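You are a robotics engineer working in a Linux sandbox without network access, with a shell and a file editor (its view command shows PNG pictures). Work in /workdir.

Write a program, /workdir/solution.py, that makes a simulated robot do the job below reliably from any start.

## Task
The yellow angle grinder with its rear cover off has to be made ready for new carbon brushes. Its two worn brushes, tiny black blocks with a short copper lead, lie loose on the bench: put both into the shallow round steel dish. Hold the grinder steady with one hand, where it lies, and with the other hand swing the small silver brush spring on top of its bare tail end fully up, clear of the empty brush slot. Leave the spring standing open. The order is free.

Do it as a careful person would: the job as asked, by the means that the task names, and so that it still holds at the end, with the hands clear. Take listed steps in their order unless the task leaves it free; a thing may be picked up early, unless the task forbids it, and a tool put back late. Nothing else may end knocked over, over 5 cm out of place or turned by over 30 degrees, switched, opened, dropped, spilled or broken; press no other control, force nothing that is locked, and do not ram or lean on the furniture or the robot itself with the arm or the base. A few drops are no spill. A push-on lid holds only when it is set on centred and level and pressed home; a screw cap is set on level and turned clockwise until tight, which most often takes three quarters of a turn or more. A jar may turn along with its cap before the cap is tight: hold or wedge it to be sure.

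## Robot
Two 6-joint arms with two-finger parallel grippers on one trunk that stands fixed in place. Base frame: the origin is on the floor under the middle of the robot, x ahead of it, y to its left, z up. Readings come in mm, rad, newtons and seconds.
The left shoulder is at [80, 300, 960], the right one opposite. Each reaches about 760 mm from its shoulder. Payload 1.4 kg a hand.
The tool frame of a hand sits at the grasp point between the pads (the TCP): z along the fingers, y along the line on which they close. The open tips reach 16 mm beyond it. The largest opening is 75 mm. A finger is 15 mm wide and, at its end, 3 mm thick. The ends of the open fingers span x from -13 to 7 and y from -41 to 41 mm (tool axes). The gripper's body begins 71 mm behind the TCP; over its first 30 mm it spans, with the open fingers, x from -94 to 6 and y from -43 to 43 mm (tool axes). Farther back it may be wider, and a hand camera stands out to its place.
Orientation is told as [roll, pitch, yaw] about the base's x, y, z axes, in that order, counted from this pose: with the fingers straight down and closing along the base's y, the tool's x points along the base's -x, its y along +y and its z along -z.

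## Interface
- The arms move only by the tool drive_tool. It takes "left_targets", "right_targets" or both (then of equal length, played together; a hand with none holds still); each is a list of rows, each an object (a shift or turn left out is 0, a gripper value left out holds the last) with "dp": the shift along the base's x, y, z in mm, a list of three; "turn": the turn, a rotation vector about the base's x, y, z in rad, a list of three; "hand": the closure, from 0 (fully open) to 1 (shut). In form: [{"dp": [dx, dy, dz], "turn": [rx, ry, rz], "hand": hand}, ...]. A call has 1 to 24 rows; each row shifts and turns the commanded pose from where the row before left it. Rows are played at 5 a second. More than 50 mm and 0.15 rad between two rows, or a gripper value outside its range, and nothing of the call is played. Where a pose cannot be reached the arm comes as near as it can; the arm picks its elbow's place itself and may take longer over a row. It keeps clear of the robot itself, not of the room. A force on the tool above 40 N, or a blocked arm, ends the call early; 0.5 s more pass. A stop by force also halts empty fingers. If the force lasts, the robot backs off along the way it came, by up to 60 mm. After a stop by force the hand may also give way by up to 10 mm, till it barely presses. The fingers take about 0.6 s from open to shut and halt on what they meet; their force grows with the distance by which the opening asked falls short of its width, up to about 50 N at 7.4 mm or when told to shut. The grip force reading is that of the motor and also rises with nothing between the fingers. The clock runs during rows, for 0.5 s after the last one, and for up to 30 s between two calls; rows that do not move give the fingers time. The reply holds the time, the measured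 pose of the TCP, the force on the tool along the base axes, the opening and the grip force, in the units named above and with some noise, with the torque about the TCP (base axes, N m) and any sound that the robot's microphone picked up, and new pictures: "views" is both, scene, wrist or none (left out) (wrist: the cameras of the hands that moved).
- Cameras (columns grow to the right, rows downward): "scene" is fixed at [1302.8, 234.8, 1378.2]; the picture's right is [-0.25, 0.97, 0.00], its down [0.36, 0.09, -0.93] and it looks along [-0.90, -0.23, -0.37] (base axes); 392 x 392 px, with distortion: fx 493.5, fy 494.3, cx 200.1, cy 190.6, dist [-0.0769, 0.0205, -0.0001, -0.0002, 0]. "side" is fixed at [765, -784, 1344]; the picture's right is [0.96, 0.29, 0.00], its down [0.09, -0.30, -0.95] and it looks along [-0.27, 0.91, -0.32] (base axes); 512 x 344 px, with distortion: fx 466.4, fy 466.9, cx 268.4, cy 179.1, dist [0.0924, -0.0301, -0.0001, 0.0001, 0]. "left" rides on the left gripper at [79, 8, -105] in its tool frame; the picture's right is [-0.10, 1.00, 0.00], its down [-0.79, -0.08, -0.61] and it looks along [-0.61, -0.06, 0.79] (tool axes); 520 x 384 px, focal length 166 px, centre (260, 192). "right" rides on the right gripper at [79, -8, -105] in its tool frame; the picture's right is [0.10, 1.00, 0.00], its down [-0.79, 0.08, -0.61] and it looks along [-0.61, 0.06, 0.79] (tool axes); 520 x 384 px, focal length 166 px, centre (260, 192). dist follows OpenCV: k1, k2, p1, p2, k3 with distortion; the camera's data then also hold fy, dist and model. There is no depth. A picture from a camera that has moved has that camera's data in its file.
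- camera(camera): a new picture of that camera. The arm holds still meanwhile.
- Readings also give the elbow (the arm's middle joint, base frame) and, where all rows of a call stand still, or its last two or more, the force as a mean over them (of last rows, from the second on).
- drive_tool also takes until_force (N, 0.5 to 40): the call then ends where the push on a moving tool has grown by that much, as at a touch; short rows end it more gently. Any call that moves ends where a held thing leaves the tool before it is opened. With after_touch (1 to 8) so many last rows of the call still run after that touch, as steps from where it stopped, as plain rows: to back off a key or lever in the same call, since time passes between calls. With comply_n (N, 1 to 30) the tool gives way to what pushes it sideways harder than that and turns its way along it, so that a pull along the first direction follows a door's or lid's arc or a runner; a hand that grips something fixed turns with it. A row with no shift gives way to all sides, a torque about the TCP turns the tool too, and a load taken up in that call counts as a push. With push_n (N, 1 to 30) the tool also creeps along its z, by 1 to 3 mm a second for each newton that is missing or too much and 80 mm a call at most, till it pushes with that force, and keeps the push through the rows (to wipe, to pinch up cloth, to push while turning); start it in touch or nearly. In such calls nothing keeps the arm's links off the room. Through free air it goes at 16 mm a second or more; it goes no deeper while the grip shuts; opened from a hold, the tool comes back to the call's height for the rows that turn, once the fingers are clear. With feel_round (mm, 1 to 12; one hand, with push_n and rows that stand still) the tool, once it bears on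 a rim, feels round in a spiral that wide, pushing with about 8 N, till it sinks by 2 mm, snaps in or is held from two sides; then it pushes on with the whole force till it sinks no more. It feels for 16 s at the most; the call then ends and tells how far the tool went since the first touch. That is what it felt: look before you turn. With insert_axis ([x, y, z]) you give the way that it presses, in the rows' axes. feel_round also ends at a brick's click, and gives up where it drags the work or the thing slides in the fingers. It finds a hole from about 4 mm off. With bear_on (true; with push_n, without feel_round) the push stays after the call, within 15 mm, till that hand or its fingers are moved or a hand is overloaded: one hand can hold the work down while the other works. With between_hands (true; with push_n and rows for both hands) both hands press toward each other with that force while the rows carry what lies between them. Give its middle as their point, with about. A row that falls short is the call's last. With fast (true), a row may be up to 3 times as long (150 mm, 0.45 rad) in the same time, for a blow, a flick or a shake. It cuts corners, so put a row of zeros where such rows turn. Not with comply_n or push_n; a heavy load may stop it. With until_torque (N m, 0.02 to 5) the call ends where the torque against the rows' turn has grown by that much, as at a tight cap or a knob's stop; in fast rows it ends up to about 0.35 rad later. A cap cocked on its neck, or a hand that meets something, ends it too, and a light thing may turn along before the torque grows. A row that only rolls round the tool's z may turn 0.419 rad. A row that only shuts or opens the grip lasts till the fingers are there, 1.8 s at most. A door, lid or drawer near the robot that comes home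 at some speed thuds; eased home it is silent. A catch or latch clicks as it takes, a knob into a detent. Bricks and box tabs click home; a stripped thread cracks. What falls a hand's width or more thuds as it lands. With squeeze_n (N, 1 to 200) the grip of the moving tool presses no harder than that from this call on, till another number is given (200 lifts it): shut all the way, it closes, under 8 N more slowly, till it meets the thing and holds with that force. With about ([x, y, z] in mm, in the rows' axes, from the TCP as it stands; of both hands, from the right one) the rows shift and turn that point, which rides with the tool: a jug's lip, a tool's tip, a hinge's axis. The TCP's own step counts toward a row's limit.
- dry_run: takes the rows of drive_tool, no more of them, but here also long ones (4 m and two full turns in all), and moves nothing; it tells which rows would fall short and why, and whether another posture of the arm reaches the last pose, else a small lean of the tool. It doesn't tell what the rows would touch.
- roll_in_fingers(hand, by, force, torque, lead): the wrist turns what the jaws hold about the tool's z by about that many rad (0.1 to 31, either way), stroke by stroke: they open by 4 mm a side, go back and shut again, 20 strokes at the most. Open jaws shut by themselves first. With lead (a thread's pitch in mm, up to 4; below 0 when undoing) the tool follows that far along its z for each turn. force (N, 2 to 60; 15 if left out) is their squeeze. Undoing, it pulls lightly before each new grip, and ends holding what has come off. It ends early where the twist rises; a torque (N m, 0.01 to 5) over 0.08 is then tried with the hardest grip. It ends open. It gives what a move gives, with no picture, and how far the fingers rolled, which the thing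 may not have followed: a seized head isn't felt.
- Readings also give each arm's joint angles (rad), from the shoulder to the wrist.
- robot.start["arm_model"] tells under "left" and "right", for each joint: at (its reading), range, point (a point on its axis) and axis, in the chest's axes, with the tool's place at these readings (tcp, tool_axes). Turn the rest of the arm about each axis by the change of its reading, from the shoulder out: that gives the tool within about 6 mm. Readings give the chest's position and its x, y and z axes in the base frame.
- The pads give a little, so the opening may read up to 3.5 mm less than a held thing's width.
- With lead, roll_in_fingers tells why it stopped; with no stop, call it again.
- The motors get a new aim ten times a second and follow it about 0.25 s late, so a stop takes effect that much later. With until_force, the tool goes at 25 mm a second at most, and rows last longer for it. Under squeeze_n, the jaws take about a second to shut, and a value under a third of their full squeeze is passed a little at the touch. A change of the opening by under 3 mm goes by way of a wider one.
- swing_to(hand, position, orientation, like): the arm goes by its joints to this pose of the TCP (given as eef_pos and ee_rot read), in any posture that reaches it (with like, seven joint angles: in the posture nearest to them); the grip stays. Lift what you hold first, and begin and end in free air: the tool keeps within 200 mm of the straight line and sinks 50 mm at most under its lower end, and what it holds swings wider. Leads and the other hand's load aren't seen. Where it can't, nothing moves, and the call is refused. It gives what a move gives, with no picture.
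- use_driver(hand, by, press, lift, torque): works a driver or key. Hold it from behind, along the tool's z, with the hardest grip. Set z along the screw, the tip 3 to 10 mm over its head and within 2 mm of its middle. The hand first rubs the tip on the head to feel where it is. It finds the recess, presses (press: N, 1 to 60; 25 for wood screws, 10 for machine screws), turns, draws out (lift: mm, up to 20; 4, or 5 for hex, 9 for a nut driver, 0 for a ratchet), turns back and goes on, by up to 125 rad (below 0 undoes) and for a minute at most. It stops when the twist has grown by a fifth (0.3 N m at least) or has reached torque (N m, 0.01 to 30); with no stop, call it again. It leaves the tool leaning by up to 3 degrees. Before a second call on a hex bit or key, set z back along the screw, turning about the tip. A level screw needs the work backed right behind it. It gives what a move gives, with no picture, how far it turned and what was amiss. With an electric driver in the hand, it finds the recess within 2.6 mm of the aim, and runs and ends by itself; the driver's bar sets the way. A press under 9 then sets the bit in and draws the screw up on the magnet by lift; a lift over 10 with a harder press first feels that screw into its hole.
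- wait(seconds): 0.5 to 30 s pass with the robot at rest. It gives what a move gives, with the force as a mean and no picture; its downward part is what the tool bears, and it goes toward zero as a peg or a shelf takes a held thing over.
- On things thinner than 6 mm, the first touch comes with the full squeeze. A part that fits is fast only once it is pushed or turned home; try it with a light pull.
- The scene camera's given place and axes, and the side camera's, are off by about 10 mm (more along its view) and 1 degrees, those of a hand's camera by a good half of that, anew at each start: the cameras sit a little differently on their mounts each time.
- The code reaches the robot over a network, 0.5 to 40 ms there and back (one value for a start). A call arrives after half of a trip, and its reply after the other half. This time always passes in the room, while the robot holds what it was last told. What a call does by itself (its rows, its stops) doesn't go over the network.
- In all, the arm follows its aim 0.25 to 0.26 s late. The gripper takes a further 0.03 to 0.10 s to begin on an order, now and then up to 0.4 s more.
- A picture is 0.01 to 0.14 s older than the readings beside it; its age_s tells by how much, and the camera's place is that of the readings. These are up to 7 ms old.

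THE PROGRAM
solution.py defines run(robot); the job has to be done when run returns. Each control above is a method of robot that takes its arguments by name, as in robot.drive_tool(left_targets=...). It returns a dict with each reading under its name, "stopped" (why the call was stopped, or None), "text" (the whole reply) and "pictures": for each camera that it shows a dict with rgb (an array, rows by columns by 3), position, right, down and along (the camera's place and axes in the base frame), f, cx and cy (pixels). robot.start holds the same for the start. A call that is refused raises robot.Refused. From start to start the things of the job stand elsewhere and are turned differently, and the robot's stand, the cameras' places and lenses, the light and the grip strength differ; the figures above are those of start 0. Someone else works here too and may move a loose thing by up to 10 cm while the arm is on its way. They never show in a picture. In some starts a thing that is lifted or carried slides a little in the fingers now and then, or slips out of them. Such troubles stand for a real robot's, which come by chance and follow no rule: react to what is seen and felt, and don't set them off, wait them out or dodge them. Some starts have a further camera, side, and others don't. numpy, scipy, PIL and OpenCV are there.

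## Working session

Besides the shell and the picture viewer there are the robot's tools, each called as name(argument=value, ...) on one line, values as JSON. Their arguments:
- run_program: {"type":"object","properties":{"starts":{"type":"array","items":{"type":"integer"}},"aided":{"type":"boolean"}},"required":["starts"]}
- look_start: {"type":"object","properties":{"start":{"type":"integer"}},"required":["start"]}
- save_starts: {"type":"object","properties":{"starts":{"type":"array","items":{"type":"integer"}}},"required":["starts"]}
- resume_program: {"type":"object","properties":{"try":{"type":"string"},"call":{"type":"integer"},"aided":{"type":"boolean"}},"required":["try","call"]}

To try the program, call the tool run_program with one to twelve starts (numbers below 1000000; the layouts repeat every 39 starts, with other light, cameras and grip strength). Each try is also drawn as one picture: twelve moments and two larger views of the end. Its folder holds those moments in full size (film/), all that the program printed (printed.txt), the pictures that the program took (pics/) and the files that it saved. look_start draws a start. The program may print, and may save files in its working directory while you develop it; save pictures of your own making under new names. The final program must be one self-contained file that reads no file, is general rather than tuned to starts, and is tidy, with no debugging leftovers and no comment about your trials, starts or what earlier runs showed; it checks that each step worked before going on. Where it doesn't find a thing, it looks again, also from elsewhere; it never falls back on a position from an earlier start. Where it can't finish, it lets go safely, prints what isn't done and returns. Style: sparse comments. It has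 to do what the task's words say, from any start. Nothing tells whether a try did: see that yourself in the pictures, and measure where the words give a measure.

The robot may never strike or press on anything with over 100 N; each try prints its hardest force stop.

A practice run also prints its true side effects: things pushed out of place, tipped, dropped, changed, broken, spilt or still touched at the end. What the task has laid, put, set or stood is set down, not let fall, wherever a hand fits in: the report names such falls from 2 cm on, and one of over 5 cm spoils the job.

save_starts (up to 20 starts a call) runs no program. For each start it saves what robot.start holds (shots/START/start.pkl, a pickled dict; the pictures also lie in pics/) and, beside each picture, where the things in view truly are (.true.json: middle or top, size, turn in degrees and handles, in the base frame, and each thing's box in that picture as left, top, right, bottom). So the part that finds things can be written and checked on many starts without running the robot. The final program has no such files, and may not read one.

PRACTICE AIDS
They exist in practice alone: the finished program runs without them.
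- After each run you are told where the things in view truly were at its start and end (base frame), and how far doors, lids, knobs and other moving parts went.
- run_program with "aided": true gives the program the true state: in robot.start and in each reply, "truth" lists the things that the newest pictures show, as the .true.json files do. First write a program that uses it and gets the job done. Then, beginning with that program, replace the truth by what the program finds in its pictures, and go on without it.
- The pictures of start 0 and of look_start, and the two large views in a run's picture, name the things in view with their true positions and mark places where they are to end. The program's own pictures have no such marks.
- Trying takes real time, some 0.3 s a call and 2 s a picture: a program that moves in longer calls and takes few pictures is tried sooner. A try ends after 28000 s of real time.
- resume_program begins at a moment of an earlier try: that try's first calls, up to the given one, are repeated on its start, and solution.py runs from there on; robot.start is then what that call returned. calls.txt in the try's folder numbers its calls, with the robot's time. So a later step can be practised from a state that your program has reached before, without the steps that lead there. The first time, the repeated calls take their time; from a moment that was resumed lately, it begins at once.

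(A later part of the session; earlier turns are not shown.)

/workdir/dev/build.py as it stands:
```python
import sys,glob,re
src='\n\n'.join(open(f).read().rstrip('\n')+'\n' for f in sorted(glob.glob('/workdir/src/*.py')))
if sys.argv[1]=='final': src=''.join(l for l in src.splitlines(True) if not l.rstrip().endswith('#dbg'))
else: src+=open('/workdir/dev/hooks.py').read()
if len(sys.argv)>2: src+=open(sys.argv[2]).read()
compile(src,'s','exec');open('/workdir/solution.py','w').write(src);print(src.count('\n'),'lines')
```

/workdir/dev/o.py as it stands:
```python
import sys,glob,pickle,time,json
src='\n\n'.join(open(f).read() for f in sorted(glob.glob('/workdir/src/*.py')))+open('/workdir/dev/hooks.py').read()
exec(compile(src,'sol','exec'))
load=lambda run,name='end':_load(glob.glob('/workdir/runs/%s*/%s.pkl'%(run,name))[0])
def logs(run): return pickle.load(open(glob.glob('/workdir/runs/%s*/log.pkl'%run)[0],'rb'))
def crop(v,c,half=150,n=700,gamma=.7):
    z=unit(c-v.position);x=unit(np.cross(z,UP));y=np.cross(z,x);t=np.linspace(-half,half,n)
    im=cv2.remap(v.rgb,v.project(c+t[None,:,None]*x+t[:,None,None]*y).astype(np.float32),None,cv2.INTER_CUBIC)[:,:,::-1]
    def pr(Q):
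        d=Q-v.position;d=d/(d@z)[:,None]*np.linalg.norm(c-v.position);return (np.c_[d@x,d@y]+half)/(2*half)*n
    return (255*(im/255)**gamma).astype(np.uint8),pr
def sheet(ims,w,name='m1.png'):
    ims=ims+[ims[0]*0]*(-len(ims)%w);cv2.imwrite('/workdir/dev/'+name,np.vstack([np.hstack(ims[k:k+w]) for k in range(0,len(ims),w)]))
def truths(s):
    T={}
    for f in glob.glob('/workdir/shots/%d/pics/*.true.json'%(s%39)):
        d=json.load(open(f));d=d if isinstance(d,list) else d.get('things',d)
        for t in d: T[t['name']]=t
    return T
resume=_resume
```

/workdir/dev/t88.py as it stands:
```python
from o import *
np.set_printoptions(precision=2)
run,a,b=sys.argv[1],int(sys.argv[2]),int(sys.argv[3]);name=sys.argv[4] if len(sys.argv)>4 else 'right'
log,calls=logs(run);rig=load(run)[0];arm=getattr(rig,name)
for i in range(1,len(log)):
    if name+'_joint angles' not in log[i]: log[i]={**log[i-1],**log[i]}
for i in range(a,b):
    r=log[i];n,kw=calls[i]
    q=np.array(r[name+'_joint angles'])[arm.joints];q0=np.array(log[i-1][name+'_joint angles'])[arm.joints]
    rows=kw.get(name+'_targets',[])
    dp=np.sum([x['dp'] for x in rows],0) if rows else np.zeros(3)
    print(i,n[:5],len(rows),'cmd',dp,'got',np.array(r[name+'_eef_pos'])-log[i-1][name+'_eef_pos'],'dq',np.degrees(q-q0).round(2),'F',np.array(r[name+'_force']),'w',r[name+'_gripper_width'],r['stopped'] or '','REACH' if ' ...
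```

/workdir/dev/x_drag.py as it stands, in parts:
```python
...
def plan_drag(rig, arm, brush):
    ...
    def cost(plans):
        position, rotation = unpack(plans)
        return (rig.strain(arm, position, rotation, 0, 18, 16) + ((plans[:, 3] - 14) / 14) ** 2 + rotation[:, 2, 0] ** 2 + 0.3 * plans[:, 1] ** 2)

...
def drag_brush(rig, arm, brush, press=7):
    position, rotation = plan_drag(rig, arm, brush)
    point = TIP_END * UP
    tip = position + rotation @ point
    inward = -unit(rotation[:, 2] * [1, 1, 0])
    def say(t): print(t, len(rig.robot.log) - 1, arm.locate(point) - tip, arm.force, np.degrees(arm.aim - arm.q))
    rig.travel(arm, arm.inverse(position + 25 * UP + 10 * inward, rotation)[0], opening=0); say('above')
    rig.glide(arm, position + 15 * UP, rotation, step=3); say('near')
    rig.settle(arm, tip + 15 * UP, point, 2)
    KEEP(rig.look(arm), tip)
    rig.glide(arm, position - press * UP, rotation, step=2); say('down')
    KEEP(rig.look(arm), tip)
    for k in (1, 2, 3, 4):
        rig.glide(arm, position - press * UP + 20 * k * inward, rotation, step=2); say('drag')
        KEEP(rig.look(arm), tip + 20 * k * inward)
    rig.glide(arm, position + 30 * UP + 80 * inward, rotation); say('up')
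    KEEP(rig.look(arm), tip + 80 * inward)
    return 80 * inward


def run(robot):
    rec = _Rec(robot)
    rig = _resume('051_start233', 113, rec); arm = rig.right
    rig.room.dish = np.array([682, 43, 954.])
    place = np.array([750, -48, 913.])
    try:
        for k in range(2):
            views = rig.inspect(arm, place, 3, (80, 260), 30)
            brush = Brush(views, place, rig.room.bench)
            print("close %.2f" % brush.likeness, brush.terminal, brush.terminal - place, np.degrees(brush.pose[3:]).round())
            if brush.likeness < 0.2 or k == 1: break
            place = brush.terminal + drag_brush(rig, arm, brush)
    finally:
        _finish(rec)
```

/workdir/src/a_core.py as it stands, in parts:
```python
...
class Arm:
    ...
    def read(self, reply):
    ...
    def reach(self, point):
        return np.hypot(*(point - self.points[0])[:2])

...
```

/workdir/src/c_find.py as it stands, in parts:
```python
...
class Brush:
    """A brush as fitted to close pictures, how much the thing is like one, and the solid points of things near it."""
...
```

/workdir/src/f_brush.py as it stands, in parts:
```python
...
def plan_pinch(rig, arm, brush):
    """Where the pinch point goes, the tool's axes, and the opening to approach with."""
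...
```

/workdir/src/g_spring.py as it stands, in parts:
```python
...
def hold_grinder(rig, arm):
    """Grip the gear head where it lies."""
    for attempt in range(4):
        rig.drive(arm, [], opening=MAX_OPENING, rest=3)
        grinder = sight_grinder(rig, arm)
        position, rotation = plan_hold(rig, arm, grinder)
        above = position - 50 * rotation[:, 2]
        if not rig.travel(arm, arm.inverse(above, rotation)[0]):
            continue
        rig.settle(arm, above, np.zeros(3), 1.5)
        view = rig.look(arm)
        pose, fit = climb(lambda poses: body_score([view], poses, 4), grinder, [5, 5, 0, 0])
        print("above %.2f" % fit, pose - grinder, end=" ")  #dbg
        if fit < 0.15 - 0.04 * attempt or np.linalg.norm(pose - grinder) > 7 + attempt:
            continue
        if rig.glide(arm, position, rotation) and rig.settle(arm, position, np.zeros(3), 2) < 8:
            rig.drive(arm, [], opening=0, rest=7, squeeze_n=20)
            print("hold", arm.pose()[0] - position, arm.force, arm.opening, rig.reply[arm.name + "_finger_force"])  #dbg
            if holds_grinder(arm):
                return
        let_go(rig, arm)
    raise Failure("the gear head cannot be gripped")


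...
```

resume_program(try="051_start233", call=113)

```text
start 233: the program ran to its end; ended at 294 s after 39 calls; force stops 0; side effects: none; picture: runs/052_start233/film.png
truly, at the start (base frame, mm): worn carbon brush middle [736.0, -42.0, 927.0], turned 112.0 degrees; steel parts dish middle [675.0, 55.0, 941.0], turned 180.0 degrees; used carbon brush middle [650.0, -126.0, 927.0], turned -90.0 degrees; angle grinder middle [531.0, 132.0, 959.0], turned 0.0 degrees; guard clamp lever middle [509.0, 271.0, 955.0], turned to -0.0 degrees (shut 0.0, open 70.0); solder spool middle [509.0, 392.0, 938.0], turned -90.0 degrees; rear cover middle [530.0, -291.0, 950.0], turned 1.0 degrees; worn grinding disc middle [530.0, 248.0, 938.0], turned -90.0 degrees; disc guard middle [540.0, 219.0, 940.0], turned to -0.0 degrees (shut -40.0, open 40.0); cover screw middle [519.0, -458.0, 923.0], turned -140.0 degrees; spindle lock button middle [520.0, 207.0, 1002.0], slid to -0.0 (shut 0.0, open 4.0); cross-head screwdriver middle [519.0, -113.0, 928.0], turned -66.0 degrees; tape lock slider middle [599.0, 384.0, 937.0], slid to 0.0 (shut 0.0, open 6.0); grinder switch middle [565.0, 121.0, 963.0], slid to -0.0 (shut 0.0, open 12.0); grinder cord middle [629.0, -381.0, 929.0]; tape measure middle [635.0, 381.0, 937.0], turned -87.0 degrees
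truly, at the end (base frame, mm): worn carbon brush middle [721.0, -38.0, 923.0], turned 106.0 degrees; steel parts dish middle [675.0, 56.0, 941.0], turned -178.0 degrees; used carbon brush middle [687.0, 54.0, 941.0], turned 35.0 degrees; angle grinder middle [531.0, 132.0, 959.0], turned 0.0 degrees; spindle lock button middle [520.0, 207.0, 1002.0], slid to -0.0 (shut 0.0, open 4.0); grinder plug middle [740.0, -159.0, 933.0], turned -70.0 degrees; pin spanner middle [819.0, 7.0, 924.0], turned -84.0 degrees; guard clamp lever middle [509.0, 271.0, 955.0], turned to -0.0 degrees (shut 0.0, open 70.0); worn grinding disc middle [530.0, 248.0, 938.0], turned -90.0 degrees; solder spool middle [509.0, 392.0, 938.0], turned -90.0 degrees; grinder switch middle [565.0, 121.0, 963.0], slid to -0.0 (shut 0.0, open 12.0); disc guard middle [540.0, 219.0, 940.0], turned to -0.0 degrees (shut -40.0, open 40.0); cross-head screwdriver middle [519.0, -113.0, 928.0], turned -66.0 degrees; brush box flap middle [750.0, 175.0, 936.0], turned to -0.0 degrees (shut 0.0, open 130.0); carbon brush box middle [750.0, 175.0, 928.0], turned -76.0 degrees; tape lock slider middle [599.0, 384.0, 937.0], slid to 0.0 (shut 0.0, open 6.0)
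truly, parts that move: guard clamp lever turns from 0 (shut) to 70 (open) degrees: -0 at the start, -0 to -0 on the way, -0 at the end; disc guard turns from -40 (shut) to 40 (open) degrees: -0 at the start, -0 to -0 on the way, -0 at the end; spindle lock button slides from 0 (shut) to 4 (open) mm: -0 at the start, -0 to -0 on the way, -0 at the end; tape lock slider slides from 0 (shut) to 6 (open) mm: 0 at the start, 0 to 0 on the way, 0 at the end; grinder switch slides from 0 (shut) to 12 (open) mm: -0 at the start, -0 to -0 on the way, -0 at the end; brush box flap turns from 0 (shut) to 130 (open) degrees: -0 at the start, -0 to -0 on the way, -0 at the end; combination pliers handle turns from 0 (shut) to 32 (open) degrees: 0 at the start, 0 to 0 on the way, 0 at the end; upper brush spring turns from 0 (shut) to 80 (open) degrees: 0 at the start, 0 to 0 on the way, 0 at the end
[0.51 bulk 0.02 copper 0.22 block 1.00] close 0.51 [748.2 -47.3 915.5] [-1.8  0.7  2.5] [116.   0.  90.]
drag cost 0.38 reach 726 [-0.32, 1.02, 1.58, 13.17] bend 0.69 gap 15.4 finger 0.5
above 12 [-11.2  -1.3  39. ] [ 1.  -0.6  2.1] [-0.   1.9 -1.6  0.8 -0.2  0. ]
near 13 [-2.2  3.4 18.3] [-10.   -3.6  -0.8] [-0.3  1.7 -2.   1.3 -0.5 -0.2]
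down 17 [ 4.2 -2.  -0.8] [1.9 1.  0.9] [-0.1  0.9 -0.4  1.7  0.1 -0.2]
drag 19 [-14.1  -6.4   2.6] [ 2.6 -0.7 -1.6] [ 0.4 -0.3 -0.   1.3 -0.2 -0.1]
drag 21 [-33.6  -2.8   4.9] [ 2.9  0.  -1.2] [ 0.5 -0.5  0.5  1.5 -0.2 -0.1]
drag 23 [-54.7  -2.6   0.4] [ 6.8  1.5 -0.7] [ 0.4 -0.8  0.9  0.4  0.2 -0. ]
drag 25 [-74.4  -2.    0.8] [5.7 1.4 0.1] [ 0.3 -0.9  1.   0.3 -0.  -0.1]
up 27 [-80.3   1.1  27.8] [ 1.6  0.  -1.2] [ 0.  -1.  -0.3  0.6 -0.5 -0.2]
[0.11 bulk 0.18 copper 0.03 block 0.42] close 0.04 [692.  -33.6 927.2] [23.7 15.3 11.7] [274.   0.   0.]
```

```bash
cd /workdir/dev; cat > t107.py <<'E'
from o import *
rig,keep,_=load(sys.argv[1])
ims=[crop(k[0],k[1],45,400,.55)[0] for k in keep if len(k)==2]
sheet(ims,4)
E
python t107.py 052
```

```text
(no output)
```

View /workdir/dev/m1.png

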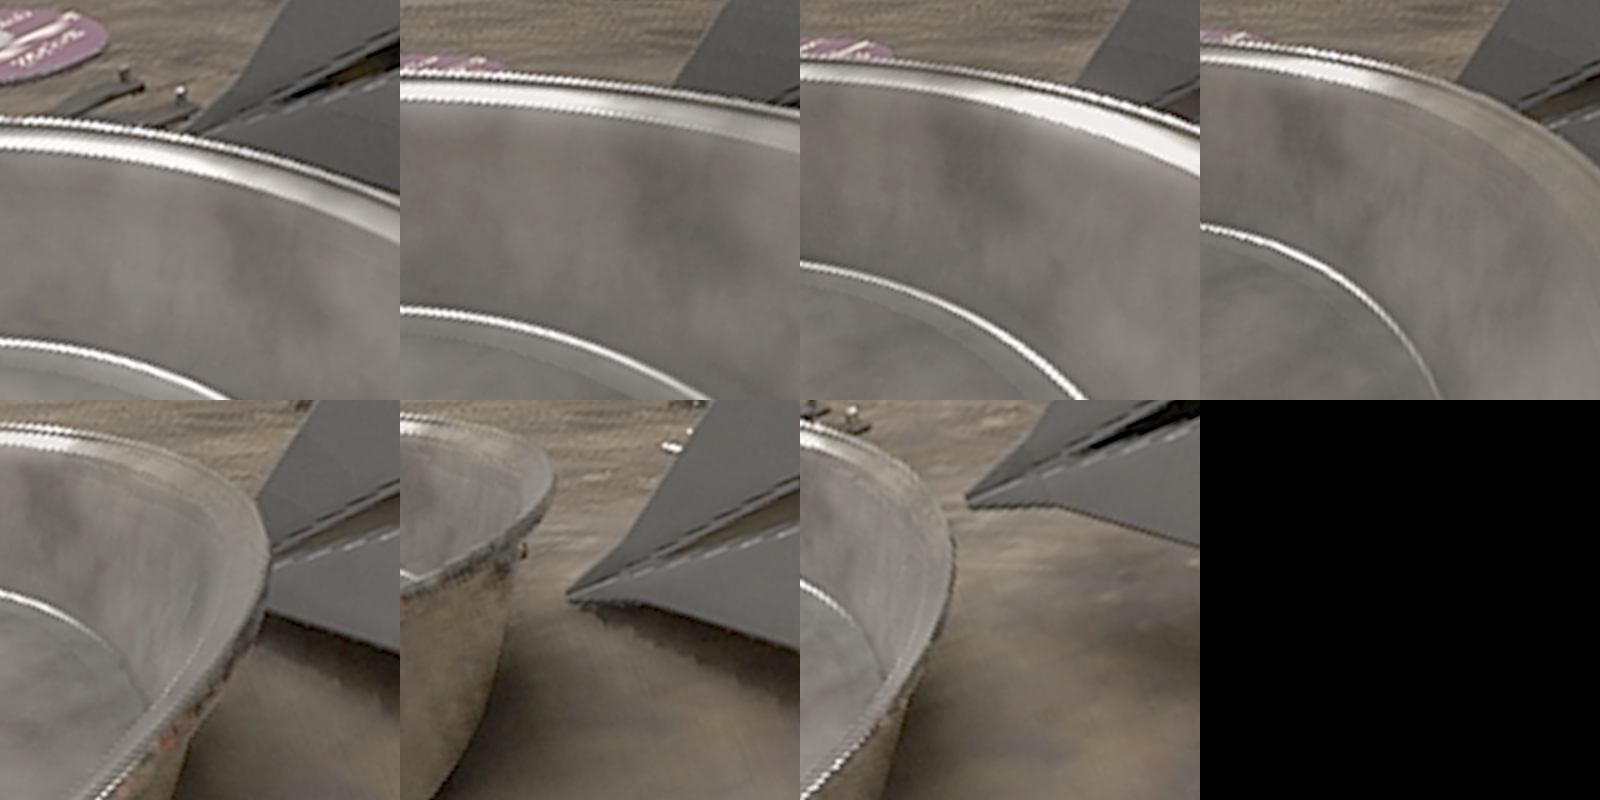

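```bash
cd /workdir; python - <<'E'
s=open('dev/x_drag.py').read()
s=s.replace('press=7','press=18').replace('for k in (1, 2, 3, 4)','for k in (1, 2, 3)').replace('80 * inward','60 * inward').replace('return 60 * inward','return 35 * inward').replace('range(2):\n            views','range(4):\n            views').replace('k == 1: break','k == 3 or arm.reach(brush.terminal) < 640: break')
s=s.replace("0.3 * plans[:, 1] ** 2)","0.6 * plans[:, 1] ** 2)")
open('dev/x_drag.py','w').write(s)
E
python dev/build.py dev dev/x_drag.py
```

```text
1708 lines
```

resume_program(try="051_start233", call=113)

```text
start 233: the program ran to its end; ended at 355 s after 63 calls; force stops 0; side effects: none; picture: runs/053_start233/film.png
truly, at the start (base frame, mm): worn carbon brush middle [736.0, -42.0, 927.0], turned 112.0 degrees; steel parts dish middle [675.0, 55.0, 941.0], turned 180.0 degrees; used carbon brush middle [650.0, -126.0, 927.0], turned -90.0 degrees; angle grinder middle [531.0, 132.0, 959.0], turned 0.0 degrees; guard clamp lever middle [509.0, 271.0, 955.0], turned to -0.0 degrees (shut 0.0, open 70.0); solder spool middle [509.0, 392.0, 938.0], turned -90.0 degrees; rear cover middle [530.0, -291.0, 950.0], turned 1.0 degrees; worn grinding disc middle [530.0, 248.0, 938.0], turned -90.0 degrees; disc guard middle [540.0, 219.0, 940.0], turned to -0.0 degrees (shut -40.0, open 40.0); cover screw middle [519.0, -458.0, 923.0], turned -140.0 degrees; spindle lock button middle [520.0, 207.0, 1002.0], slid to -0.0 (shut 0.0, open 4.0); cross-head screwdriver middle [519.0, -113.0, 928.0], turned -66.0 degrees; tape lock slider middle [599.0, 384.0, 937.0], slid to 0.0 (shut 0.0, open 6.0); grinder switch middle [565.0, 121.0, 963.0], slid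 to -0.0 (shut 0.0, open 12.0); grinder cord middle [629.0, -381.0, 929.0]; tape measure middle [635.0, 381.0, 937.0], turned -87.0 degrees
truly, at the end (base frame, mm): worn carbon brush middle [651.0, -52.0, 923.0], turned 117.0 degrees; steel parts dish middle [675.0, 56.0, 941.0], turned -178.0 degrees; used carbon brush middle [687.0, 54.0, 941.0], turned 35.0 degrees; angle grinder middle [531.0, 132.0, 959.0], turned 0.0 degrees; spindle lock button middle [520.0, 207.0, 1002.0], slid to -0.0 (shut 0.0, open 4.0); grinder plug middle [740.0, -159.0, 933.0], turned -70.0 degrees; guard clamp lever middle [509.0, 271.0, 955.0], turned to -0.0 degrees (shut 0.0, open 70.0); pin spanner middle [819.0, 7.0, 924.0], turned -84.0 degrees; worn grinding disc middle [530.0, 248.0, 938.0], turned -90.0 degrees; solder spool middle [509.0, 392.0, 938.0], turned -90.0 degrees; grinder switch middle [565.0, 121.0, 963.0], slid to -0.0 (shut 0.0, open 12.0); disc guard middle [540.0, 219.0, 940.0], turned to -0.0 degrees (shut -40.0, open 40.0); cross-head screwdriver middle [519.0, -113.0, 928.0], turned -66.0 degrees; brush box flap middle [750.0, 175.0, 936.0], turned to -0.0 degrees (shut 0.0, open 130.0); carbon brush box middle [750.0, 175.0, 928.0], turned -76.0 degrees; tape lock slider middle [599.0, 384.0, 937.0], slid to 0.0 (shut 0.0, open 6.0)
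truly, parts that move: guard clamp lever turns from 0 (shut) to 70 (open) degrees: -0 at the start, -0 to -0 on the way, -0 at the end; disc guard turns from -40 (shut) to 40 (open) degrees: -0 at the start, -0 to -0 on the way, -0 at the end; spindle lock button slides from 0 (shut) to 4 (open) mm: -0 at the start, -0 to -0 on the way, -0 at the end; tape lock slider slides from 0 (shut) to 6 (open) mm: 0 at the start, 0 to 0 on the way, 0 at the end; grinder switch slides from 0 (shut) to 12 (open) mm: -0 at the start, -0 to -0 on the way, -0 at the end; upper brush spring turns from 0 (shut) to 80 (open) degrees: 0 at the start, 0 to 0 on the way, 0 at the end; brush box flap turns from 0 (shut) to 130 (open) degrees: -0 at the start, -0 to -0 on the way, -0 at the end; combination pliers handle turns from 0 (shut) to 32 (open) degrees: 0 at the start, 0 to 0 on the way, 0 at the end
[0.50 bulk 0.00 copper 0.29 block 1.00] close 0.50 [747.6 -47.5 917. ] [-2.4  0.5  4. ] [115.   0.  90.]
drag cost 0.68 reach 725 [-0.26, 1.01, 1.6, 13.04] bend 0.72 gap 15.6 finger 1.4
above 12 [-11.4  -1.5  36. ] [-3.5 -2.2  0.8] [ 0.   1.7 -1.5  0.8 -0.   0.1]
near 13 [-2.3  2.6 15.6] [-17.3  -6.2  -1.4] [-0.2  1.4 -1.7  0.9 -0.4 -0.1]
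down 17 [ 5.7  0.1 -2.4] [0.8 0.4 1.7] [-0.2  1.3 -0.1  2.1 -0.2 -0.6]
drag 19 [-11.9  -5.9  -0.5] [ 7.7  1.9 -0.1] [ 0.4 -0.1  0.1  2.2  0.2 -0.2]
drag 21 [-30.5  -6.1   1. ] [6.6 1.4 0.5] [ 0.4 -0.2  0.3  2.6 -0.5 -0.2]
drag 23 [-51.6  -5.1   2.6] [ 7.3  1.9 -0.4] [ 0.3  0.   0.2  2.6 -0.7 -0.3]
up 25 [-62.4   0.1  24.6] [ 0.   0.4 -1.9] [-0.1 -0.9 -1.1  1.1 -0.3 -0.3]
[0.67 bulk 0.00 copper 0.72 block 1.00] close 0.67 [700.9 -50.  917.4] [-11.7   0.2   0.5] [114.   0.  90.]
drag cost 0.41 reach 680 [-0.24, 0.81, 1.69, 13.58] bend 0.80 gap 24.3 finger 2.1
above 38 [-10.   -3.7  29.1] [-10.8  -4.8  -2.1] [-0.   0.9 -1.2  0.8  0.1 -0. ]
near 39 [-1.2 -0.4 14.3] [-11.2  -4.5  -2.4] [-0.   1.3 -1.7  1.1  0.1 -0.2]
down 41 [ 4.2  1.4 -2.3] [0.5 0.  3.8] [-0.1  1.4  0.7  0.3  0.  -0.4]
drag 43 [-11.5  -1.8  -0.2] [6.9 1.9 1.6] [ 0.3  0.3 -0.5  3.   0.2 -0.3]
drag 45 [-28.6  -5.9   1.4] [7.6 1.4 0.7] [ 0.5  0.2 -0.2  3.3 -0.1 -0.2]
drag 47 [-51.8 -10.3   1.5] [6.7 1.4 2.3] [ 0.5  0.6 -0.1  5.  -0.6 -0.6]
up 49 [-62.8  -7.4  23.2] [-0.5 -0.2 -1.3] [ 0.1 -0.3 -2.5  2.  -0.3 -0.4]
[0.58 bulk 0.02 copper 0.32 block 1.00] close 0.58 [652.9 -59.9 917.3] [-13.3  -5.7  -0.1] [117.   0.  90.]
```

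```bash
cd /workdir; cut -c1-230 runs/045_start170/dbg.txt 2>/dev/null | head -40 || true; ls runs/045_start170 runs/049_start170 runs/050_start170 | head -40; cd dev; python - <<'E'
from o import *
for s in (14,21):
    T=truths(s)
    for k in ('worn carbon brush','used carbon brush','steel parts dish','grinder plug','angle grinder'): print(s,k,T.get(k,{}).get('centre'),T.get(k,{}).get('yaw'))
rig,keep,_=load('045_start170')
print(rig.right.points[:2],rig.right.lengths,rig.left.points[0])
for k in keep[:5]:
    if len(k)==4 and k[2]>.22:
        b=Brush(k[0],k[1],rig.room.bench);print(b.pose,rig.right.reach(b.terminal),rig.right.reach(b.grips[1]),rig.left.reach(b.terminal));plan_pinch(rig,rig.right,b)
E
```

```text
map 917.3347821972282 [718.   60.  958.3] 0.7019731832319033 [591.1 113.7 972.2   0. ] 0.5230383611831871
<map_room call 42>

lead 0.42 [699. -90. 930.] False right 3 dish [ 2. -6.  0.] 0.35 [0.54 bulk 0.00 copper 0.15 block 1.00] close 0.54 [-1.3  0.1 -1.1] u [275.   0.   0.]
pinch cost 0.02 lean 0.72 tilt -0.62 open 14 bend 0.82 gap 15.8 [-2.7  0.2 -2.3] others 1
sight [0.3 0.8 0.6] 1.18 [ 0.2 -0.5 -0.3] 1.19 [0.5 0.2 1. ] [-0.3 -0.   0.3] shut 6.1 lifted 6.1
release cost 2.16 lean 1.17 tilt -0.91 bend 0.70 gap 4.4 [-12.1  10.5  44.2]
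dish [0. 0. 2.] 0.81 down [ 0.2  1.1 -0.5] 6.1
dish [0. 0. 2.] 0.87 0.26 [-24.  51. -26.] 0.06 [-25.  35. -17.] 
lead 0.23 [788. -58. 930.] False right 3 dish [ 0. -4.  2.] 0.48 [0.52 bulk 0.03 copper 0.20 block 1.00] close 0.52 [ 2.3  0.2 -0.6] w [12.  0.  0.]
pinch cost 0.41 lean 1.26 tilt -0.88 open 16 bend 0.47 gap 6.7 [2.8 0.4 0.2] others 7
sight [-0.1 -0.1 -0.6] 1.16 [0. 0. 0.] 1.10 [ 2.1 -2.  -0.6] [-1.  -2.3 -0.2] shut 0.3 lifted 15.9

lead 1.00 [790. -57. 917.] False right 3 dish [2. 0. 0.] 0.49 [0.57 bulk 0.01 copper 0.15 block 0.99] close 0.57 [ 5.3  3.8 11.6] w [5. 0. 0.]
pinch cost 0.51 lean 1.30 tilt -0.91 open 13 bend 0.47 gap 2.9 [3.7 1.7 1.1] others 1
sight [ 0.  -0.  -0.1] 1.12 [-0.1  0.2  1.3] 1.10 [ 3.8  0.1 -0.6] [-1.6 -1.3 -1.3] shut 0.1 lifted 13.0

lead 1.00 [795. -54. 917.] False right 3 dish [2. 2. 2.] 0.58 [0.51 bulk 0.02 copper 0.09 block 0.93] close 0.51 [8.5 0.7 2.6] w [307.   0. -90.]
pinch cost 1.84 lean 1.27 tilt -0.88 open 12 bend 0.48 gap 3.0 [ 9.6  0.2 13.8] others 0
sight [-0.   0.1  0.4] 1.17 [-1.2  0.9  1.1] 0.71 [ 0.8 -0.9 -1. ] [ 0.4  1.1 -0.5] shut 0.0 lifted 12.0

lead 1.00 [804. -53. 917.] False right 3 dish [2. 2. 2.] 0.60 [0.54 bulk 0.05 copper 0.13 block 0.96] close 0.54 [4.3 0.9 2.9] w [314.   0. -90.]
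pinch cost 2.06 lean 1.29 tilt -0.88 open 12 bend 0.48 gap 2.0 [ 6.3  1.1 17.2] others 8
sight [0.  0.1 0.3] 1.03 [ 2.8 -1.6  2. ] 0.77 [ 1.  -0.3  0.3] [ 0.6 -1.1 -0.1] shut 0.0 lifted 11.9

lead 1.00 [808. -52. 917.] False right 3 dish [2. 2. 2.] 0.58 [0.54 bulk 0.02 copper 0.17 block 0.98] close 0.54 [2.  0.9 2.4] w [311.   0. -90.]
pinch cost 2.17 lean 1.30 tilt -0.89 open 12 bend 0.50 gap 0.3 [ 8.5 -0.  18.4] others 1
sight [ 0.4 -0.2  0.2] 1.28 [-3.9  2.6 -1.2] 0.66 [-0.3 -1.1 -0.3] [ 0.7  0.9 -0.2] shut 0.2 lifted 12.3

lead 1.00 [810. -51. 917.] False right 3 dish [10. 12. -4.] 0.32 [0.56 bulk 0.04 copper 0.15 block 0.97] close 0.56 [2.3 1.  2. ] w [71.  0. 90.]
pinch cost 2.60 lean 1.25 tilt -0.95 open 18 bend 0.47 gap 0.3 [ 5.5  3.4 19.8] others 5
sight [-0.5  0.7  0.9] 1.26 [-3.6  2.5  1.9] 1.06 [ 0.7 -1.2  0.3] [ 0.6  0.2 -1.2] shut 0.1 lifted 17.9

lead 1.00 [812. -50. 917.] False right 3 dish  0.23 [0.52 bulk 0.03 copper 0.16 block 0.96] close 0.52 [ 0.  -0.3  2.4] w [322.   0. -90.]
pinch cost 2.23 lean 1.31 tilt -0.89 open 18 bend 0.48 gap 1.4 [10.4  2.3 19. ] others 4
sight [-0.4  0.4  0.3] 1.13 [-0.8  0.5 -0.1] 0.86 [ 1.3 -0.7 -1.2] [-0.1 -1.1 -0. ] shut 0.2 lifted 18.0

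lead 1.00 [812. -50. 917.] False right 3 dish [ 8. 12. -4.] 0.38 [0.59 bulk 0.03 copper 0.17 block 0.99] close 0.59 [2.1 0.7 2.1] w [70.  0. 90.]
Not done: the brushes are not both in the dish (a brush is out of reach).
<stow_brushes call 291>
runs/045_start170:
calls.txt
dbg.txt
end.pkl
film
film.png
held.pkl
log.pkl
map_room.pkl
pics
printed.txt
solution.py
stow_brushes.pkl

runs/049_start170:
calls.txt
film
film.png
pics
printed.txt
solution.py
turn.png

runs/050_start170:
calls.txt
film
film.png
pics
printed.txt
solution.py
turn.png
14 worn carbon brush [787.0, -50.0, 927.0] 13.0
14 used carbon brush [700.0, -76.0, 927.0] -90.0
14 steel parts dish [720.0, 68.0, 941.0] 4.0
14 grinder plug None None
14 angle grinder [581.0, 182.0, 959.0] 0.0
21 worn carbon brush [790.0, -69.0, 927.0] -113.0
21 used carbon brush [700.0, -126.0, 927.0] -90.0
21 steel parts dish [715.0, 30.0, 941.0] -90.0
21 grinder plug None None
21 angle grinder [581.0, 132.0, 959.0] 0.0
[[  60.1 -300.   919.1]
 [  80.1 -299.9  960. ]] [np.float64(263.99066271366485), np.float64(252.27915094196746), np.float64(73.9936362939723)] [ 60.1 300.  919.1]
[0.52 bulk 0.01 copper 0.20 block 1.00] [697.2 -88.9 928.    4.8   0.    0. ] 671.205908636135 673.2580225383568 746.4240026812008
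pinch cost 0.02 lean 0.71 tilt -0.60 open 14 bend 0.79 gap 15.7 [-2.7  0.  -2.3] others 0
[0.50 bulk 0.02 copper 0.21 block 1.00] [789.7 -56.8 928.1   0.2   0.    0. ] 769.1219202746456 761.5797248565351 812.202787969082
pinch cost 0.56 lean 1.18 tilt -0.92 open 12 bend 0.48 gap 4.1 [ 2.9 -1.7  0.2] others 6
[0.56 bulk 0.01 copper 0.16 block 1.00] [794.9 -53.  927.9   6.4   0.    0. ] 775.2404492626016 767.853417891947 815.2227322795626
pinch cost 0.67 lean 1.27 tilt -0.91 open 12 bend 0.48 gap 2.2 [ 5.2 -1.7  2.5] others 0
[0.47 bulk 0.02 copper 0.10 block 0.93] [803.8 -52.7 918.8   5.3   0.   -1.6] 783.772188612662 771.3011509591998 823.1129212749378
pinch cost 1.93 lean 1.26 tilt -0.88 open 14 bend 0.48 gap 2.2 [11.5 -0.5 13.7] others 0
[0.47 bulk 0.05 copper 0.12 block 0.96] [807.8 -52.  918.9   5.5   0.   -1.6] 787.7498426118517 774.8246558930841 826.3781503657264
pinch cost 2.17 lean 1.25 tilt -0.92 open 12 bend 0.49 gap 0.2 [10.2 -0.3 16.5] others 7
```

```bash
cd /workdir/dev; python - <<'E'
from o import *
log,calls=logs('045_start170')
for k in range(1,len(calls)):
    if calls[k][1].get('squeeze_n'): print(k,calls[k][1]['squeeze_n'],log[k]['right_gripper_width'],log[k]['right_finger_force'])
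E
cat x_close.py | head -40; python t88.py 045_start170 98 116
```

```text
71 15 6.1 48.3
130 15 0.3 45.9
162 15 0.1 11.4
188 15 0.0 0.0
209 15 0.0 0.0
229 15 0.2 1.0
253 15 0.1 0.0
279 15 0.2 0.0
324 20 18.0 0.1
def run(robot):
    z={"dp":[0,0,0]};ims=[]
    def shot():
        p=robot.camera(camera='right')['pictures']['right']['rgb'];ims.append(cv2.resize(p[130:210,230:310],None,fx=4,fy=4,interpolation=cv2.INTER_CUBIC))
    shot()
    for w in (17,13,9,5,0):
        r=robot.drive_tool(right_targets=[dict(z,hand=1-w/75)]+[z]*3,squeeze_n=5);print(r['right_gripper_width'],r['right_finger_force']);shot()
    cv2.imwrite('close.png',np.vstack([np.hstack(ims[:3]),np.hstack(ims[3:])])[:,:,::-1])
98 drive 11 cmd [ 10.72   3.02 -97.74] got [ 11.    1.8 -89.8] dq [ 0.    7.51 -0.17  0.23  0.34  0.29] F [0.7 1.1 1.9] w 22.0  
99 camer 0 cmd [0. 0. 0.] got [0. 0. 0.] dq [0. 0. 0. 0. 0. 0.] F [0.7 1.1 1.9] w 22.0  
100 drive 9 cmd [-19.32  -5.44 138.97] got [-15.7  -5.8 117.3] dq [-0.11 -9.17 -1.2   0.97 -0.17 -0.11] F [8.  2.6 2.8] w 22.0  
101 drive 24 cmd [-15.71  84.94 -15.51] got [-15.6  80.4 -11.6] dq [   3.9    -0.8     7.51  -19.48  -37.13 -164.78] F [9.2 2.8 2.1] w 22.0  
102 drive 8 cmd [-15.49  47.2   48.5 ] got [-14.   47.1  44.7] dq [  1.38  -0.11   2.86  -6.7  -12.26 -55.  ] F [14.9  4.3  2.5] w 22.0  
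103 drive 13 cmd [  23.31    9.09 -127.81] got [  18.6   10.3 -108.2] dq [ 0.11  8.88 -0.17 -0.23 -0.63 -0.17] F [-2.9 -0.7 -0.8] w 22.0  
104 camer 0 cmd [0. 0. 0.] got [0. 0. 0.] dq [0. 0. 0. 0. 0. 0.] F [-2.9 -0.7 -0.8] w 22.0  
105 drive 1 cmd [-1.53 -0.6  14.4 ] got [-0.2 -0.2  0.1] dq [ 0.   -0.06 -0.11  0.4   0.    0.  ] F [11.3  4.5  0.7] w 22.0  
106 drive 3 cmd [-76.39 -24.18 -11.01] got [-72.9 -23.6 -14.5] dq [  0.11 -19.42  40.79 -23.26  -1.26   0.97] F [ 8.1  2.9 -0.4] w 22.0  
107 drive 5 cmd [  2.43   0.95 -25.62] got [-1.3 -0.7 -6.3] dq [-0.11  0.23  0.57 -0.23 -0.4   0.29] F [-1.7 -0.3  2.3] w 22.0  
108 camer 0 cmd [0. 0. 0.] got [0. 0. 0.] dq [0. 0. 0. 0. 0. 0.] F [-1.7 -0.3  2.3] w 22.0  
109 drive 2 cmd [-2.43 -0.95 25.62] got [-0.4  0.3  1.4] dq [ 0.   -0.23  0.    0.11 -0.11  0.  ] F [ 4.5  1.8 -1.6] w 22.0  
110 drive 7 cmd [ 82.37 -56.29 -30.17] got [ 77.5 -52.3  -9. ] dq [ -2.01  11.4  -25.95  15.3   17.7   38.85] F [-13.8  -4.2  -0.5] w 16.1  
111 drive 6 cmd [  1.53   0.53 -41.83] got [  2.4  -0.6 -38.7] dq [-0.11  3.21 -0.11  0.    0.    0.29] F [-2.  -1.2  1.5] w 16.1  
112 camer 0 cmd [0. 0. 0.] got [0. 0. 0.] dq [0. 0. 0. 0. 0. 0.] F [-2.  -1.2  1.5] w 16.1  
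113 drive 11 cmd [ 15.34   4.61 -16.33] got [ 15.4   4.  -20.3] dq [ 0.    6.47 -8.42  2.46  0.57  0.17] F [-6.7 -1.5  0.4] w 16.1  
114 drive 8 cmd [12.27  8.67 -4.62] got [13.3  7.1 -2.8] dq [  0.34   6.13 -11.4    5.5    0.34   0.29] F [-9.9 -3.2 -0.6] w 16.1  
115 drive 2 cmd [-1.71  4.22 -2.47] got [-0.5  2.1 -0.5] dq [ 0.17  0.11 -0.06  0.    0.17  0.  ] F [-7.2 -3.1  0.5] w 16.1  
```

```bash
cd /workdir/dev; cat > t108.py <<'E'
import glob,pickle,os
for d in sorted(glob.glob('/workdir/runs/0*')):
    if not os.path.exists(d+'/log.pkl'): continue
    try: log,calls=pickle.load(open(d+'/log.pkl','rb'))
    except Exception: continue
    out=[]
    for k in range(1,len(calls)-1):
        if calls[k] and calls[k][1].get('squeeze_n') in (5,15,10,12,8) :
            n='right' if 'right_targets' in calls[k][1] else 'left'
            nx=log[k+1] if n+'_gripper_width' in log[k+1] else log[k]
            out.append('%s%d:%.1f/%.0f>%.1f/%.0f'%('*' if log[k][n+'_gripper_width']<1.5 else '',calls[k][1]['squeeze_n'],log[k][n+'_gripper_width'],log[k][n+'_finger_force'],nx[n+'_gripper_width'],nx[n+'_finger_force']))
    if out: print(os.path.basename(d),*out)
E
python t108.py | cut -c1-330
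```

```text
028_start40 15:6.1/39>6.1/40 15:4.1/18>4.1/18
028_start41 15:5.8/35>5.8/35 15:5.2/17>4.3/11 *15:0.1/43>14.8/0 *15:0.1/0>14.6/0 *15:0.0/43>15.2/0 *15:0.1/43>14.8/0 *15:0.2/19>15.1/0 *15:0.4/0>15.3/0 *15:0.0/25>14.6/0
029_start42 15:4.2/12>4.2/12 15:4.2/18>4.2/18
029_start43 15:6.2/27>6.2/27 15:4.3/11>4.3/11
029_start46 15:5.3/15>5.3/15 15:4.0/11>4.0/11
029_start48 15:6.6/17>6.6/17 15:4.2/12>4.2/11
029_start49 15:4.4/18>4.2/15 15:4.0/18>4.0/19
029_start52 15:6.6/32>6.5/31 15:3.5/15>3.5/15
030_start52 *15:0.0/46>14.8/0 *15:0.0/31>14.7/0 *15:0.2/0>15.0/0 *15:0.0/0>15.0/0 *15:0.3/0>15.5/0 *15:0.0/46>15.2/0 *15:0.0/0>15.2/0 *15:0.1/31>15.2/0 *15:0.0/0>15.0/0
033_start51 15:4.8/17>4.8/18 15:5.9/18>5.9/18
033_start60 15:6.1/19>6.1/19 *15:0.9/0>11.6/0 *15:0.4/43>12.9/0
033_start77 15:5.0/19>5.0/18 *15:0.2/0>11.9/0 15:3.6/20>3.6/20
033_start91 15:4.1/19>4.1/19 15:3.3/20>3.3/20
034_start132 15:6.6/13>6.7/13 15:6.8/14>6.8/13
034_start138 15:6.7/18>6.7/18 *15:0.0/39>13.0/0 *15:0.0/0>12.2/0 *15:0.3/0>12.1/0 *15:0.0/0>11.9/0 *15:0.0/0>11.7/0 *15:0.0/0>11.9/0 *15:0.8/0>11.7/0
034_start143 15:4.3/19>4.3/19 15:3.8/18>3.8/19
034_start146 15:3.7/19>3.7/20 15:6.6/22>6.6/22
034_start151 15:6.3/19>6.3/18 15:6.5/19>6.5/20
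043_start156 15:6.4/11>6.4/10 15:5.5/16>5.5/16
043_start161 15:3.9/18>3.9/18 15:4.0/18>4.0/18
043_start162 15:5.3/17>5.3/16 15:5.2/16>5.2/17
043_start164 15:6.0/18>6.0/18 15:4.5/18>4.5/18
043_start167 15:5.1/18>4.9/17 15:4.1/17>4.1/16
043_start177 15:4.6/19>5.0/18 15:3.1/18>3.1/18
044_start172 15:4.7/20>4.7/19 15:4.2/19>4.2/19
044_start173 15:4.9/17>4.9/18 15:4.3/18>4.3/18
044_start174 15:6.8/11>6.8/10 15:4.0/18>4.0/18
044_start175 15:5.0/17>5.0/17 15:5.1/15>5.0/15
044_start176 *15:0.0/8>16.7/0 15:15.2/11>15.2/10 15:7.4/39>7.4/38
044_start178 15:5.1/19>5.1/18 15:6.5/17>6.5/16
044_start179 15:4.9/20>4.9/19 15:5.1/18>5.0/18
044_start180 15:5.1/18>5.1/19 15:4.1/19>4.0/19
044_start181 15:6.3/48>6.3/48 15:4.3/20>4.2/20
045_start170 15:6.1/48>6.1/48 *15:0.3/46>15.8/0 *15:0.1/11>13.0/0 *15:0.0/0>12.0/0 *15:0.0/0>11.9/0 *15:0.2/1>12.3/0 *15:0.1/0>17.9/0 *15:0.2/0>18.0/0
045_start183 15:5.1/15>5.1/16 15:5.4/17>5.4/17
045_start184 15:7.6/24>7.6/24 15:6.4/18>6.4/18
045_start188 *15:0.0/42>21.9/0 15:9.9/24>9.9/24 15:4.4/19>4.4/19
045_start191 15:4.3/12>4.3/12 15:19.4/11>21.0/0 15:4.0/19>4.0/19
045_start192 15:3.1/17>3.1/17 15:4.2/17>4.2/17
045_start193 15:6.4/18>6.4/18 15:4.1/18>4.1/18
051_start225 5:6.6/7>6.6/16 15:6.6/16>6.6/16 5:4.5/8>4.1/15 15:4.1/15>4.1/16
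051_start226 5:3.9/20>3.9/20 15:3.9/20>3.9/20 5:4.6/7>4.3/16 15:4.3/16>4.3/15
051_start228 5:4.2/8>4.1/15 15:4.1/15>4.1/15 5:7.3/28>7.3/28 15:7.3/28>7.3/28
051_start233 5:6.9/7>6.6/15 15:6.6/15>6.5/16 *5:0.0/41>0.0/41 *15:0.0/41>12.0/0 *5:0.0/0>0.0/0 *15:0.0/0>12.4/0 *5:0.0/37>0.0/37 *15:0.0/37>11.8/0 *5:0.0/0>0.0/0 *15:0.0/0>12.0/0 *5:0.0/0>0.0/0 *15:0.0/0>11.9/0 *5:0.0/0>0.0/0 *15:0.0/0>11.9/0 *5:0.7/2>0.7/2 *15:0.7/2>11.5/0 *5:0.0/0>0.0/1 *15:0.0/1>11.9/0
```

```bash
cd /workdir; cat > dev/x_lift.py <<'E'
def run(robot):
    z={"dp":[0,0,0]};ims=[]
    def shot():
        p=robot.camera(camera='right')['pictures']['right']['rgb'];ims.append(cv2.resize(p[120:220,220:320],None,fx=4,fy=4,interpolation=cv2.INTER_CUBIC))
    shot()
    for k in range(3):
        r=robot.drive_tool(right_targets=[{"dp":[-3,-1,4]}]*4+[z]*2);print(r['right_gripper_width'],r['right_finger_force'],r['right_eef_pos']);shot()
    cv2.imwrite('lift.png',(255*(np.hstack(ims)[:,:,::-1]/255)**.6).astype(np.uint8))
E
python dev/build.py dev dev/x_lift.py
```

```text
1653 lines
```

resume_program(try="045_start170", call=130)

```text
start 170: the program ran to its end; ended at 252 s after 7 calls; force stops 0; side effects: none; picture: runs/054_start170/film.png
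truly, at the start (base frame, mm): worn carbon brush middle [787.0, -50.0, 927.0], turned 13.0 degrees; steel parts dish middle [720.0, 68.0, 941.0], turned 4.0 degrees; used carbon brush middle [700.0, -76.0, 927.0], turned -90.0 degrees; angle grinder middle [581.0, 182.0, 959.0], turned 0.0 degrees; worn grinding disc middle [580.0, 298.0, 938.0], turned -90.0 degrees; disc guard middle [590.0, 269.0, 940.0], turned to -0.0 degrees (shut -40.0, open 40.0); cover screw middle [569.0, -408.0, 923.0], turned -140.0 degrees; rear cover middle [580.0, -241.0, 950.0], turned 1.0 degrees; spindle lock button middle [570.0, 257.0, 1002.0], slid to -0.0 (shut 0.0, open 4.0); solder spool middle [559.0, 442.0, 938.0], turned -90.0 degrees; grinder switch middle [615.0, 171.0, 963.0], slid to -0.0 (shut 0.0, open 12.0); cross-head screwdriver middle [569.0, -63.0, 928.0], turned -66.0 degrees; grinder cord middle [679.0, -331.0, 929.0]; tape hook middle [653.0, 448.0, 937.0], slid to -0.0 (shut 0.0, open 48.0); tape measure middle [685.0, 431.0, 937.0], turned -87.0 degrees; blue lead middle [740.0, 316.0, 921.0], turned -76.0 degrees
truly, at the end (base frame, mm): worn carbon brush middle [792.0, -47.0, 927.0], turned 10.0 degrees; steel parts dish middle [721.0, 69.0, 941.0], turned 4.0 degrees; used carbon brush middle [694.0, 99.0, 937.0], turned 24.0 degrees; angle grinder middle [581.0, 182.0, 959.0], turned 0.0 degrees; grinder plug middle [790.0, -109.0, 933.0], turned -70.0 degrees; combination pliers handle middle [803.0, -216.0, 929.0], turned to 0.0 degrees (shut 0.0, open 32.0); cross-head screwdriver middle [569.0, -62.0, 928.0], turned -67.0 degrees; spindle lock button middle [570.0, 257.0, 1002.0], slid to -0.0 (shut 0.0, open 4.0); pin spanner middle [869.0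, 57.0, 924.0], turned -84.0 degrees; combination pliers middle [818.0, -243.0, 929.0], turned 178.0 degrees; guard clamp lever middle [559.0, 321.0, 955.0], turned to -0.0 degrees (shut 0.0, open 70.0); worn grinding disc middle [580.0, 298.0, 938.0], turned -90.0 degrees; rear cover middle [580.0, -240.0, 950.0], turned 2.0 degrees; disc guard middle [590.0, 269.0, 940.0], turned to -0.0 degrees (shut -40.0, open 40.0); new grinding disc middle [975.0, 10.0, 921.0], turned -50.0 degrees; solder spool middle [559.0, 442.0, 938.0], turned -90.0 degrees
truly, parts that move: disc guard turns from -40 (shut) to 40 (open) degrees: -0 at the start, -0 to -0 on the way, -0 at the end; spindle lock button slides from 0 (shut) to 4 (open) mm: -0 at the start, -0 to -0 on the way, -0 at the end; grinder switch slides from 0 (shut) to 12 (open) mm: -0 at the start, -0 to -0 on the way, -0 at the end; tape hook slides from 0 (shut) to 48 (open) mm: -0 at the start, -0 to -0 on the way, -0 at the end; guard clamp lever turns from 0 (shut) to 70 (open) degrees: -0 at the start, -0 to -0 on the way, -0 at the end; brush box flap turns from 0 (shut) to 130 (open) degrees: -0 at the start, -0 to -0 on the way, -0 at the end; combination pliers handle turns from 0 (shut) to 32 (open) degrees: 0 at the start, 0 to 0 on the way, 0 at the end
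0.1 5.9 [766.6, -60.7, 942.1]
0.1 6.2 [751.3, -65.9, 941.2]
0.1 5.6 [738.5, -70.0, 951.3]
```

```bash
cd /workdir; python - <<'E'
import glob,re,os
rows=[]
for d in sorted(glob.glob('runs/0*')):
    if int(d[5:8])<29: continue
    f=d+('/dbg.txt' if os.path.exists(d+'/dbg.txt') else '/printed.txt')
    if not os.path.exists(f): continue
    t=open(f).read()
    for m in re.findall(r'lead \S+ \[([^\]]*)\].* ([wu]) \[([^\]]*)\]\npinch cost (\S+) lean (\S+) tilt (\S+).*\n(.*)',t):
        p=[float(x) for x in m[0].split()];r=((p[0]-60)**2+(p[1]+300)**2)**.5
        l=re.search(r'lifted (\S+)',m[6]);s=re.search(r'shut (\S+)',m[6])
        rows.append((float(m[3]),d[5:],'%.0f'%r,m[1],m[2],m[4],m[5],s and s[1],l and l[1]))
for r in sorted(rows):
    if 0.06<r[0]<1.2 or r[0]<=0.06 and not (r[-2] and float(r[-2])>1.2): print(*r)
print(len(rows))
E
```

```text
0.0 045_start188 590 u 271. 345.   0. 0.69 0.03 0.0 21.9
0.01 034_start143 601 w 32.  0.  0. 0.67 -0.27 None 16.1
0.01 044_start176 606 u 270.   0.   0. 0.81 -0.30 0.0 16.7
0.02 034_start138 647 u 267.   0.   0. 0.64 -0.54 None None
0.03 034_start146 688 w 206.   0.   0. 0.82 0.65 None None
0.03 034_start146 690 w 206.   0.   0. 0.82 0.64 None None
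0.03 034_start146 690 w 206.   0.   0. 0.83 -0.67 None None
0.03 034_start146 691 w 204.   0.   0. 0.82 0.64 None None
0.03 034_start146 691 w 205.   0.   0. 0.84 -0.68 None None
0.04 034_start146 691 w 204.   0.   0. 0.83 -0.65 None None
0.04 051_start233 722 w 106.   0.   0. 1.06 -0.69 None 13.8
0.07 045_start188 590 u 267.   0. -90. 0.67 -0.00 9.9 9.9
0.08 043_start177 753 w 240.   0.   0. 1.13 -0.90 3.1 3.1
0.09 034_start138 752 w 242.   0.   0. 1.14 -0.90 0.0 13.0
0.1 043_start177 748 w 246.   0.   0. 1.20 -0.85 None 14.2
0.11 034_start138 750 w 242.   0.   0. 1.12 -0.90 None 15.3
0.11 044_start176 606 u 310.   0.  90. 0.69 -0.01 15.2 15.2
0.14 045_start191 565 u  65. 225.   0. 0.29 0.28 4.0 4.0
0.41 045_start170 767 w 12.  0.  0. 1.26 -0.88 0.3 15.9
0.51 045_start170 769 w 5. 0. 0. 1.30 -0.91 0.1 13.0
1.02 051_start233 718 w 112.   0.  90. 1.05 -0.58 0.0 12.1
1.14 051_start233 743 w 47.  0. 90. 1.08 -0.63 0.0 11.9
1.19 051_start233 745 w 53.  0. 90. 1.10 -0.66 0.0 12.1
99
```

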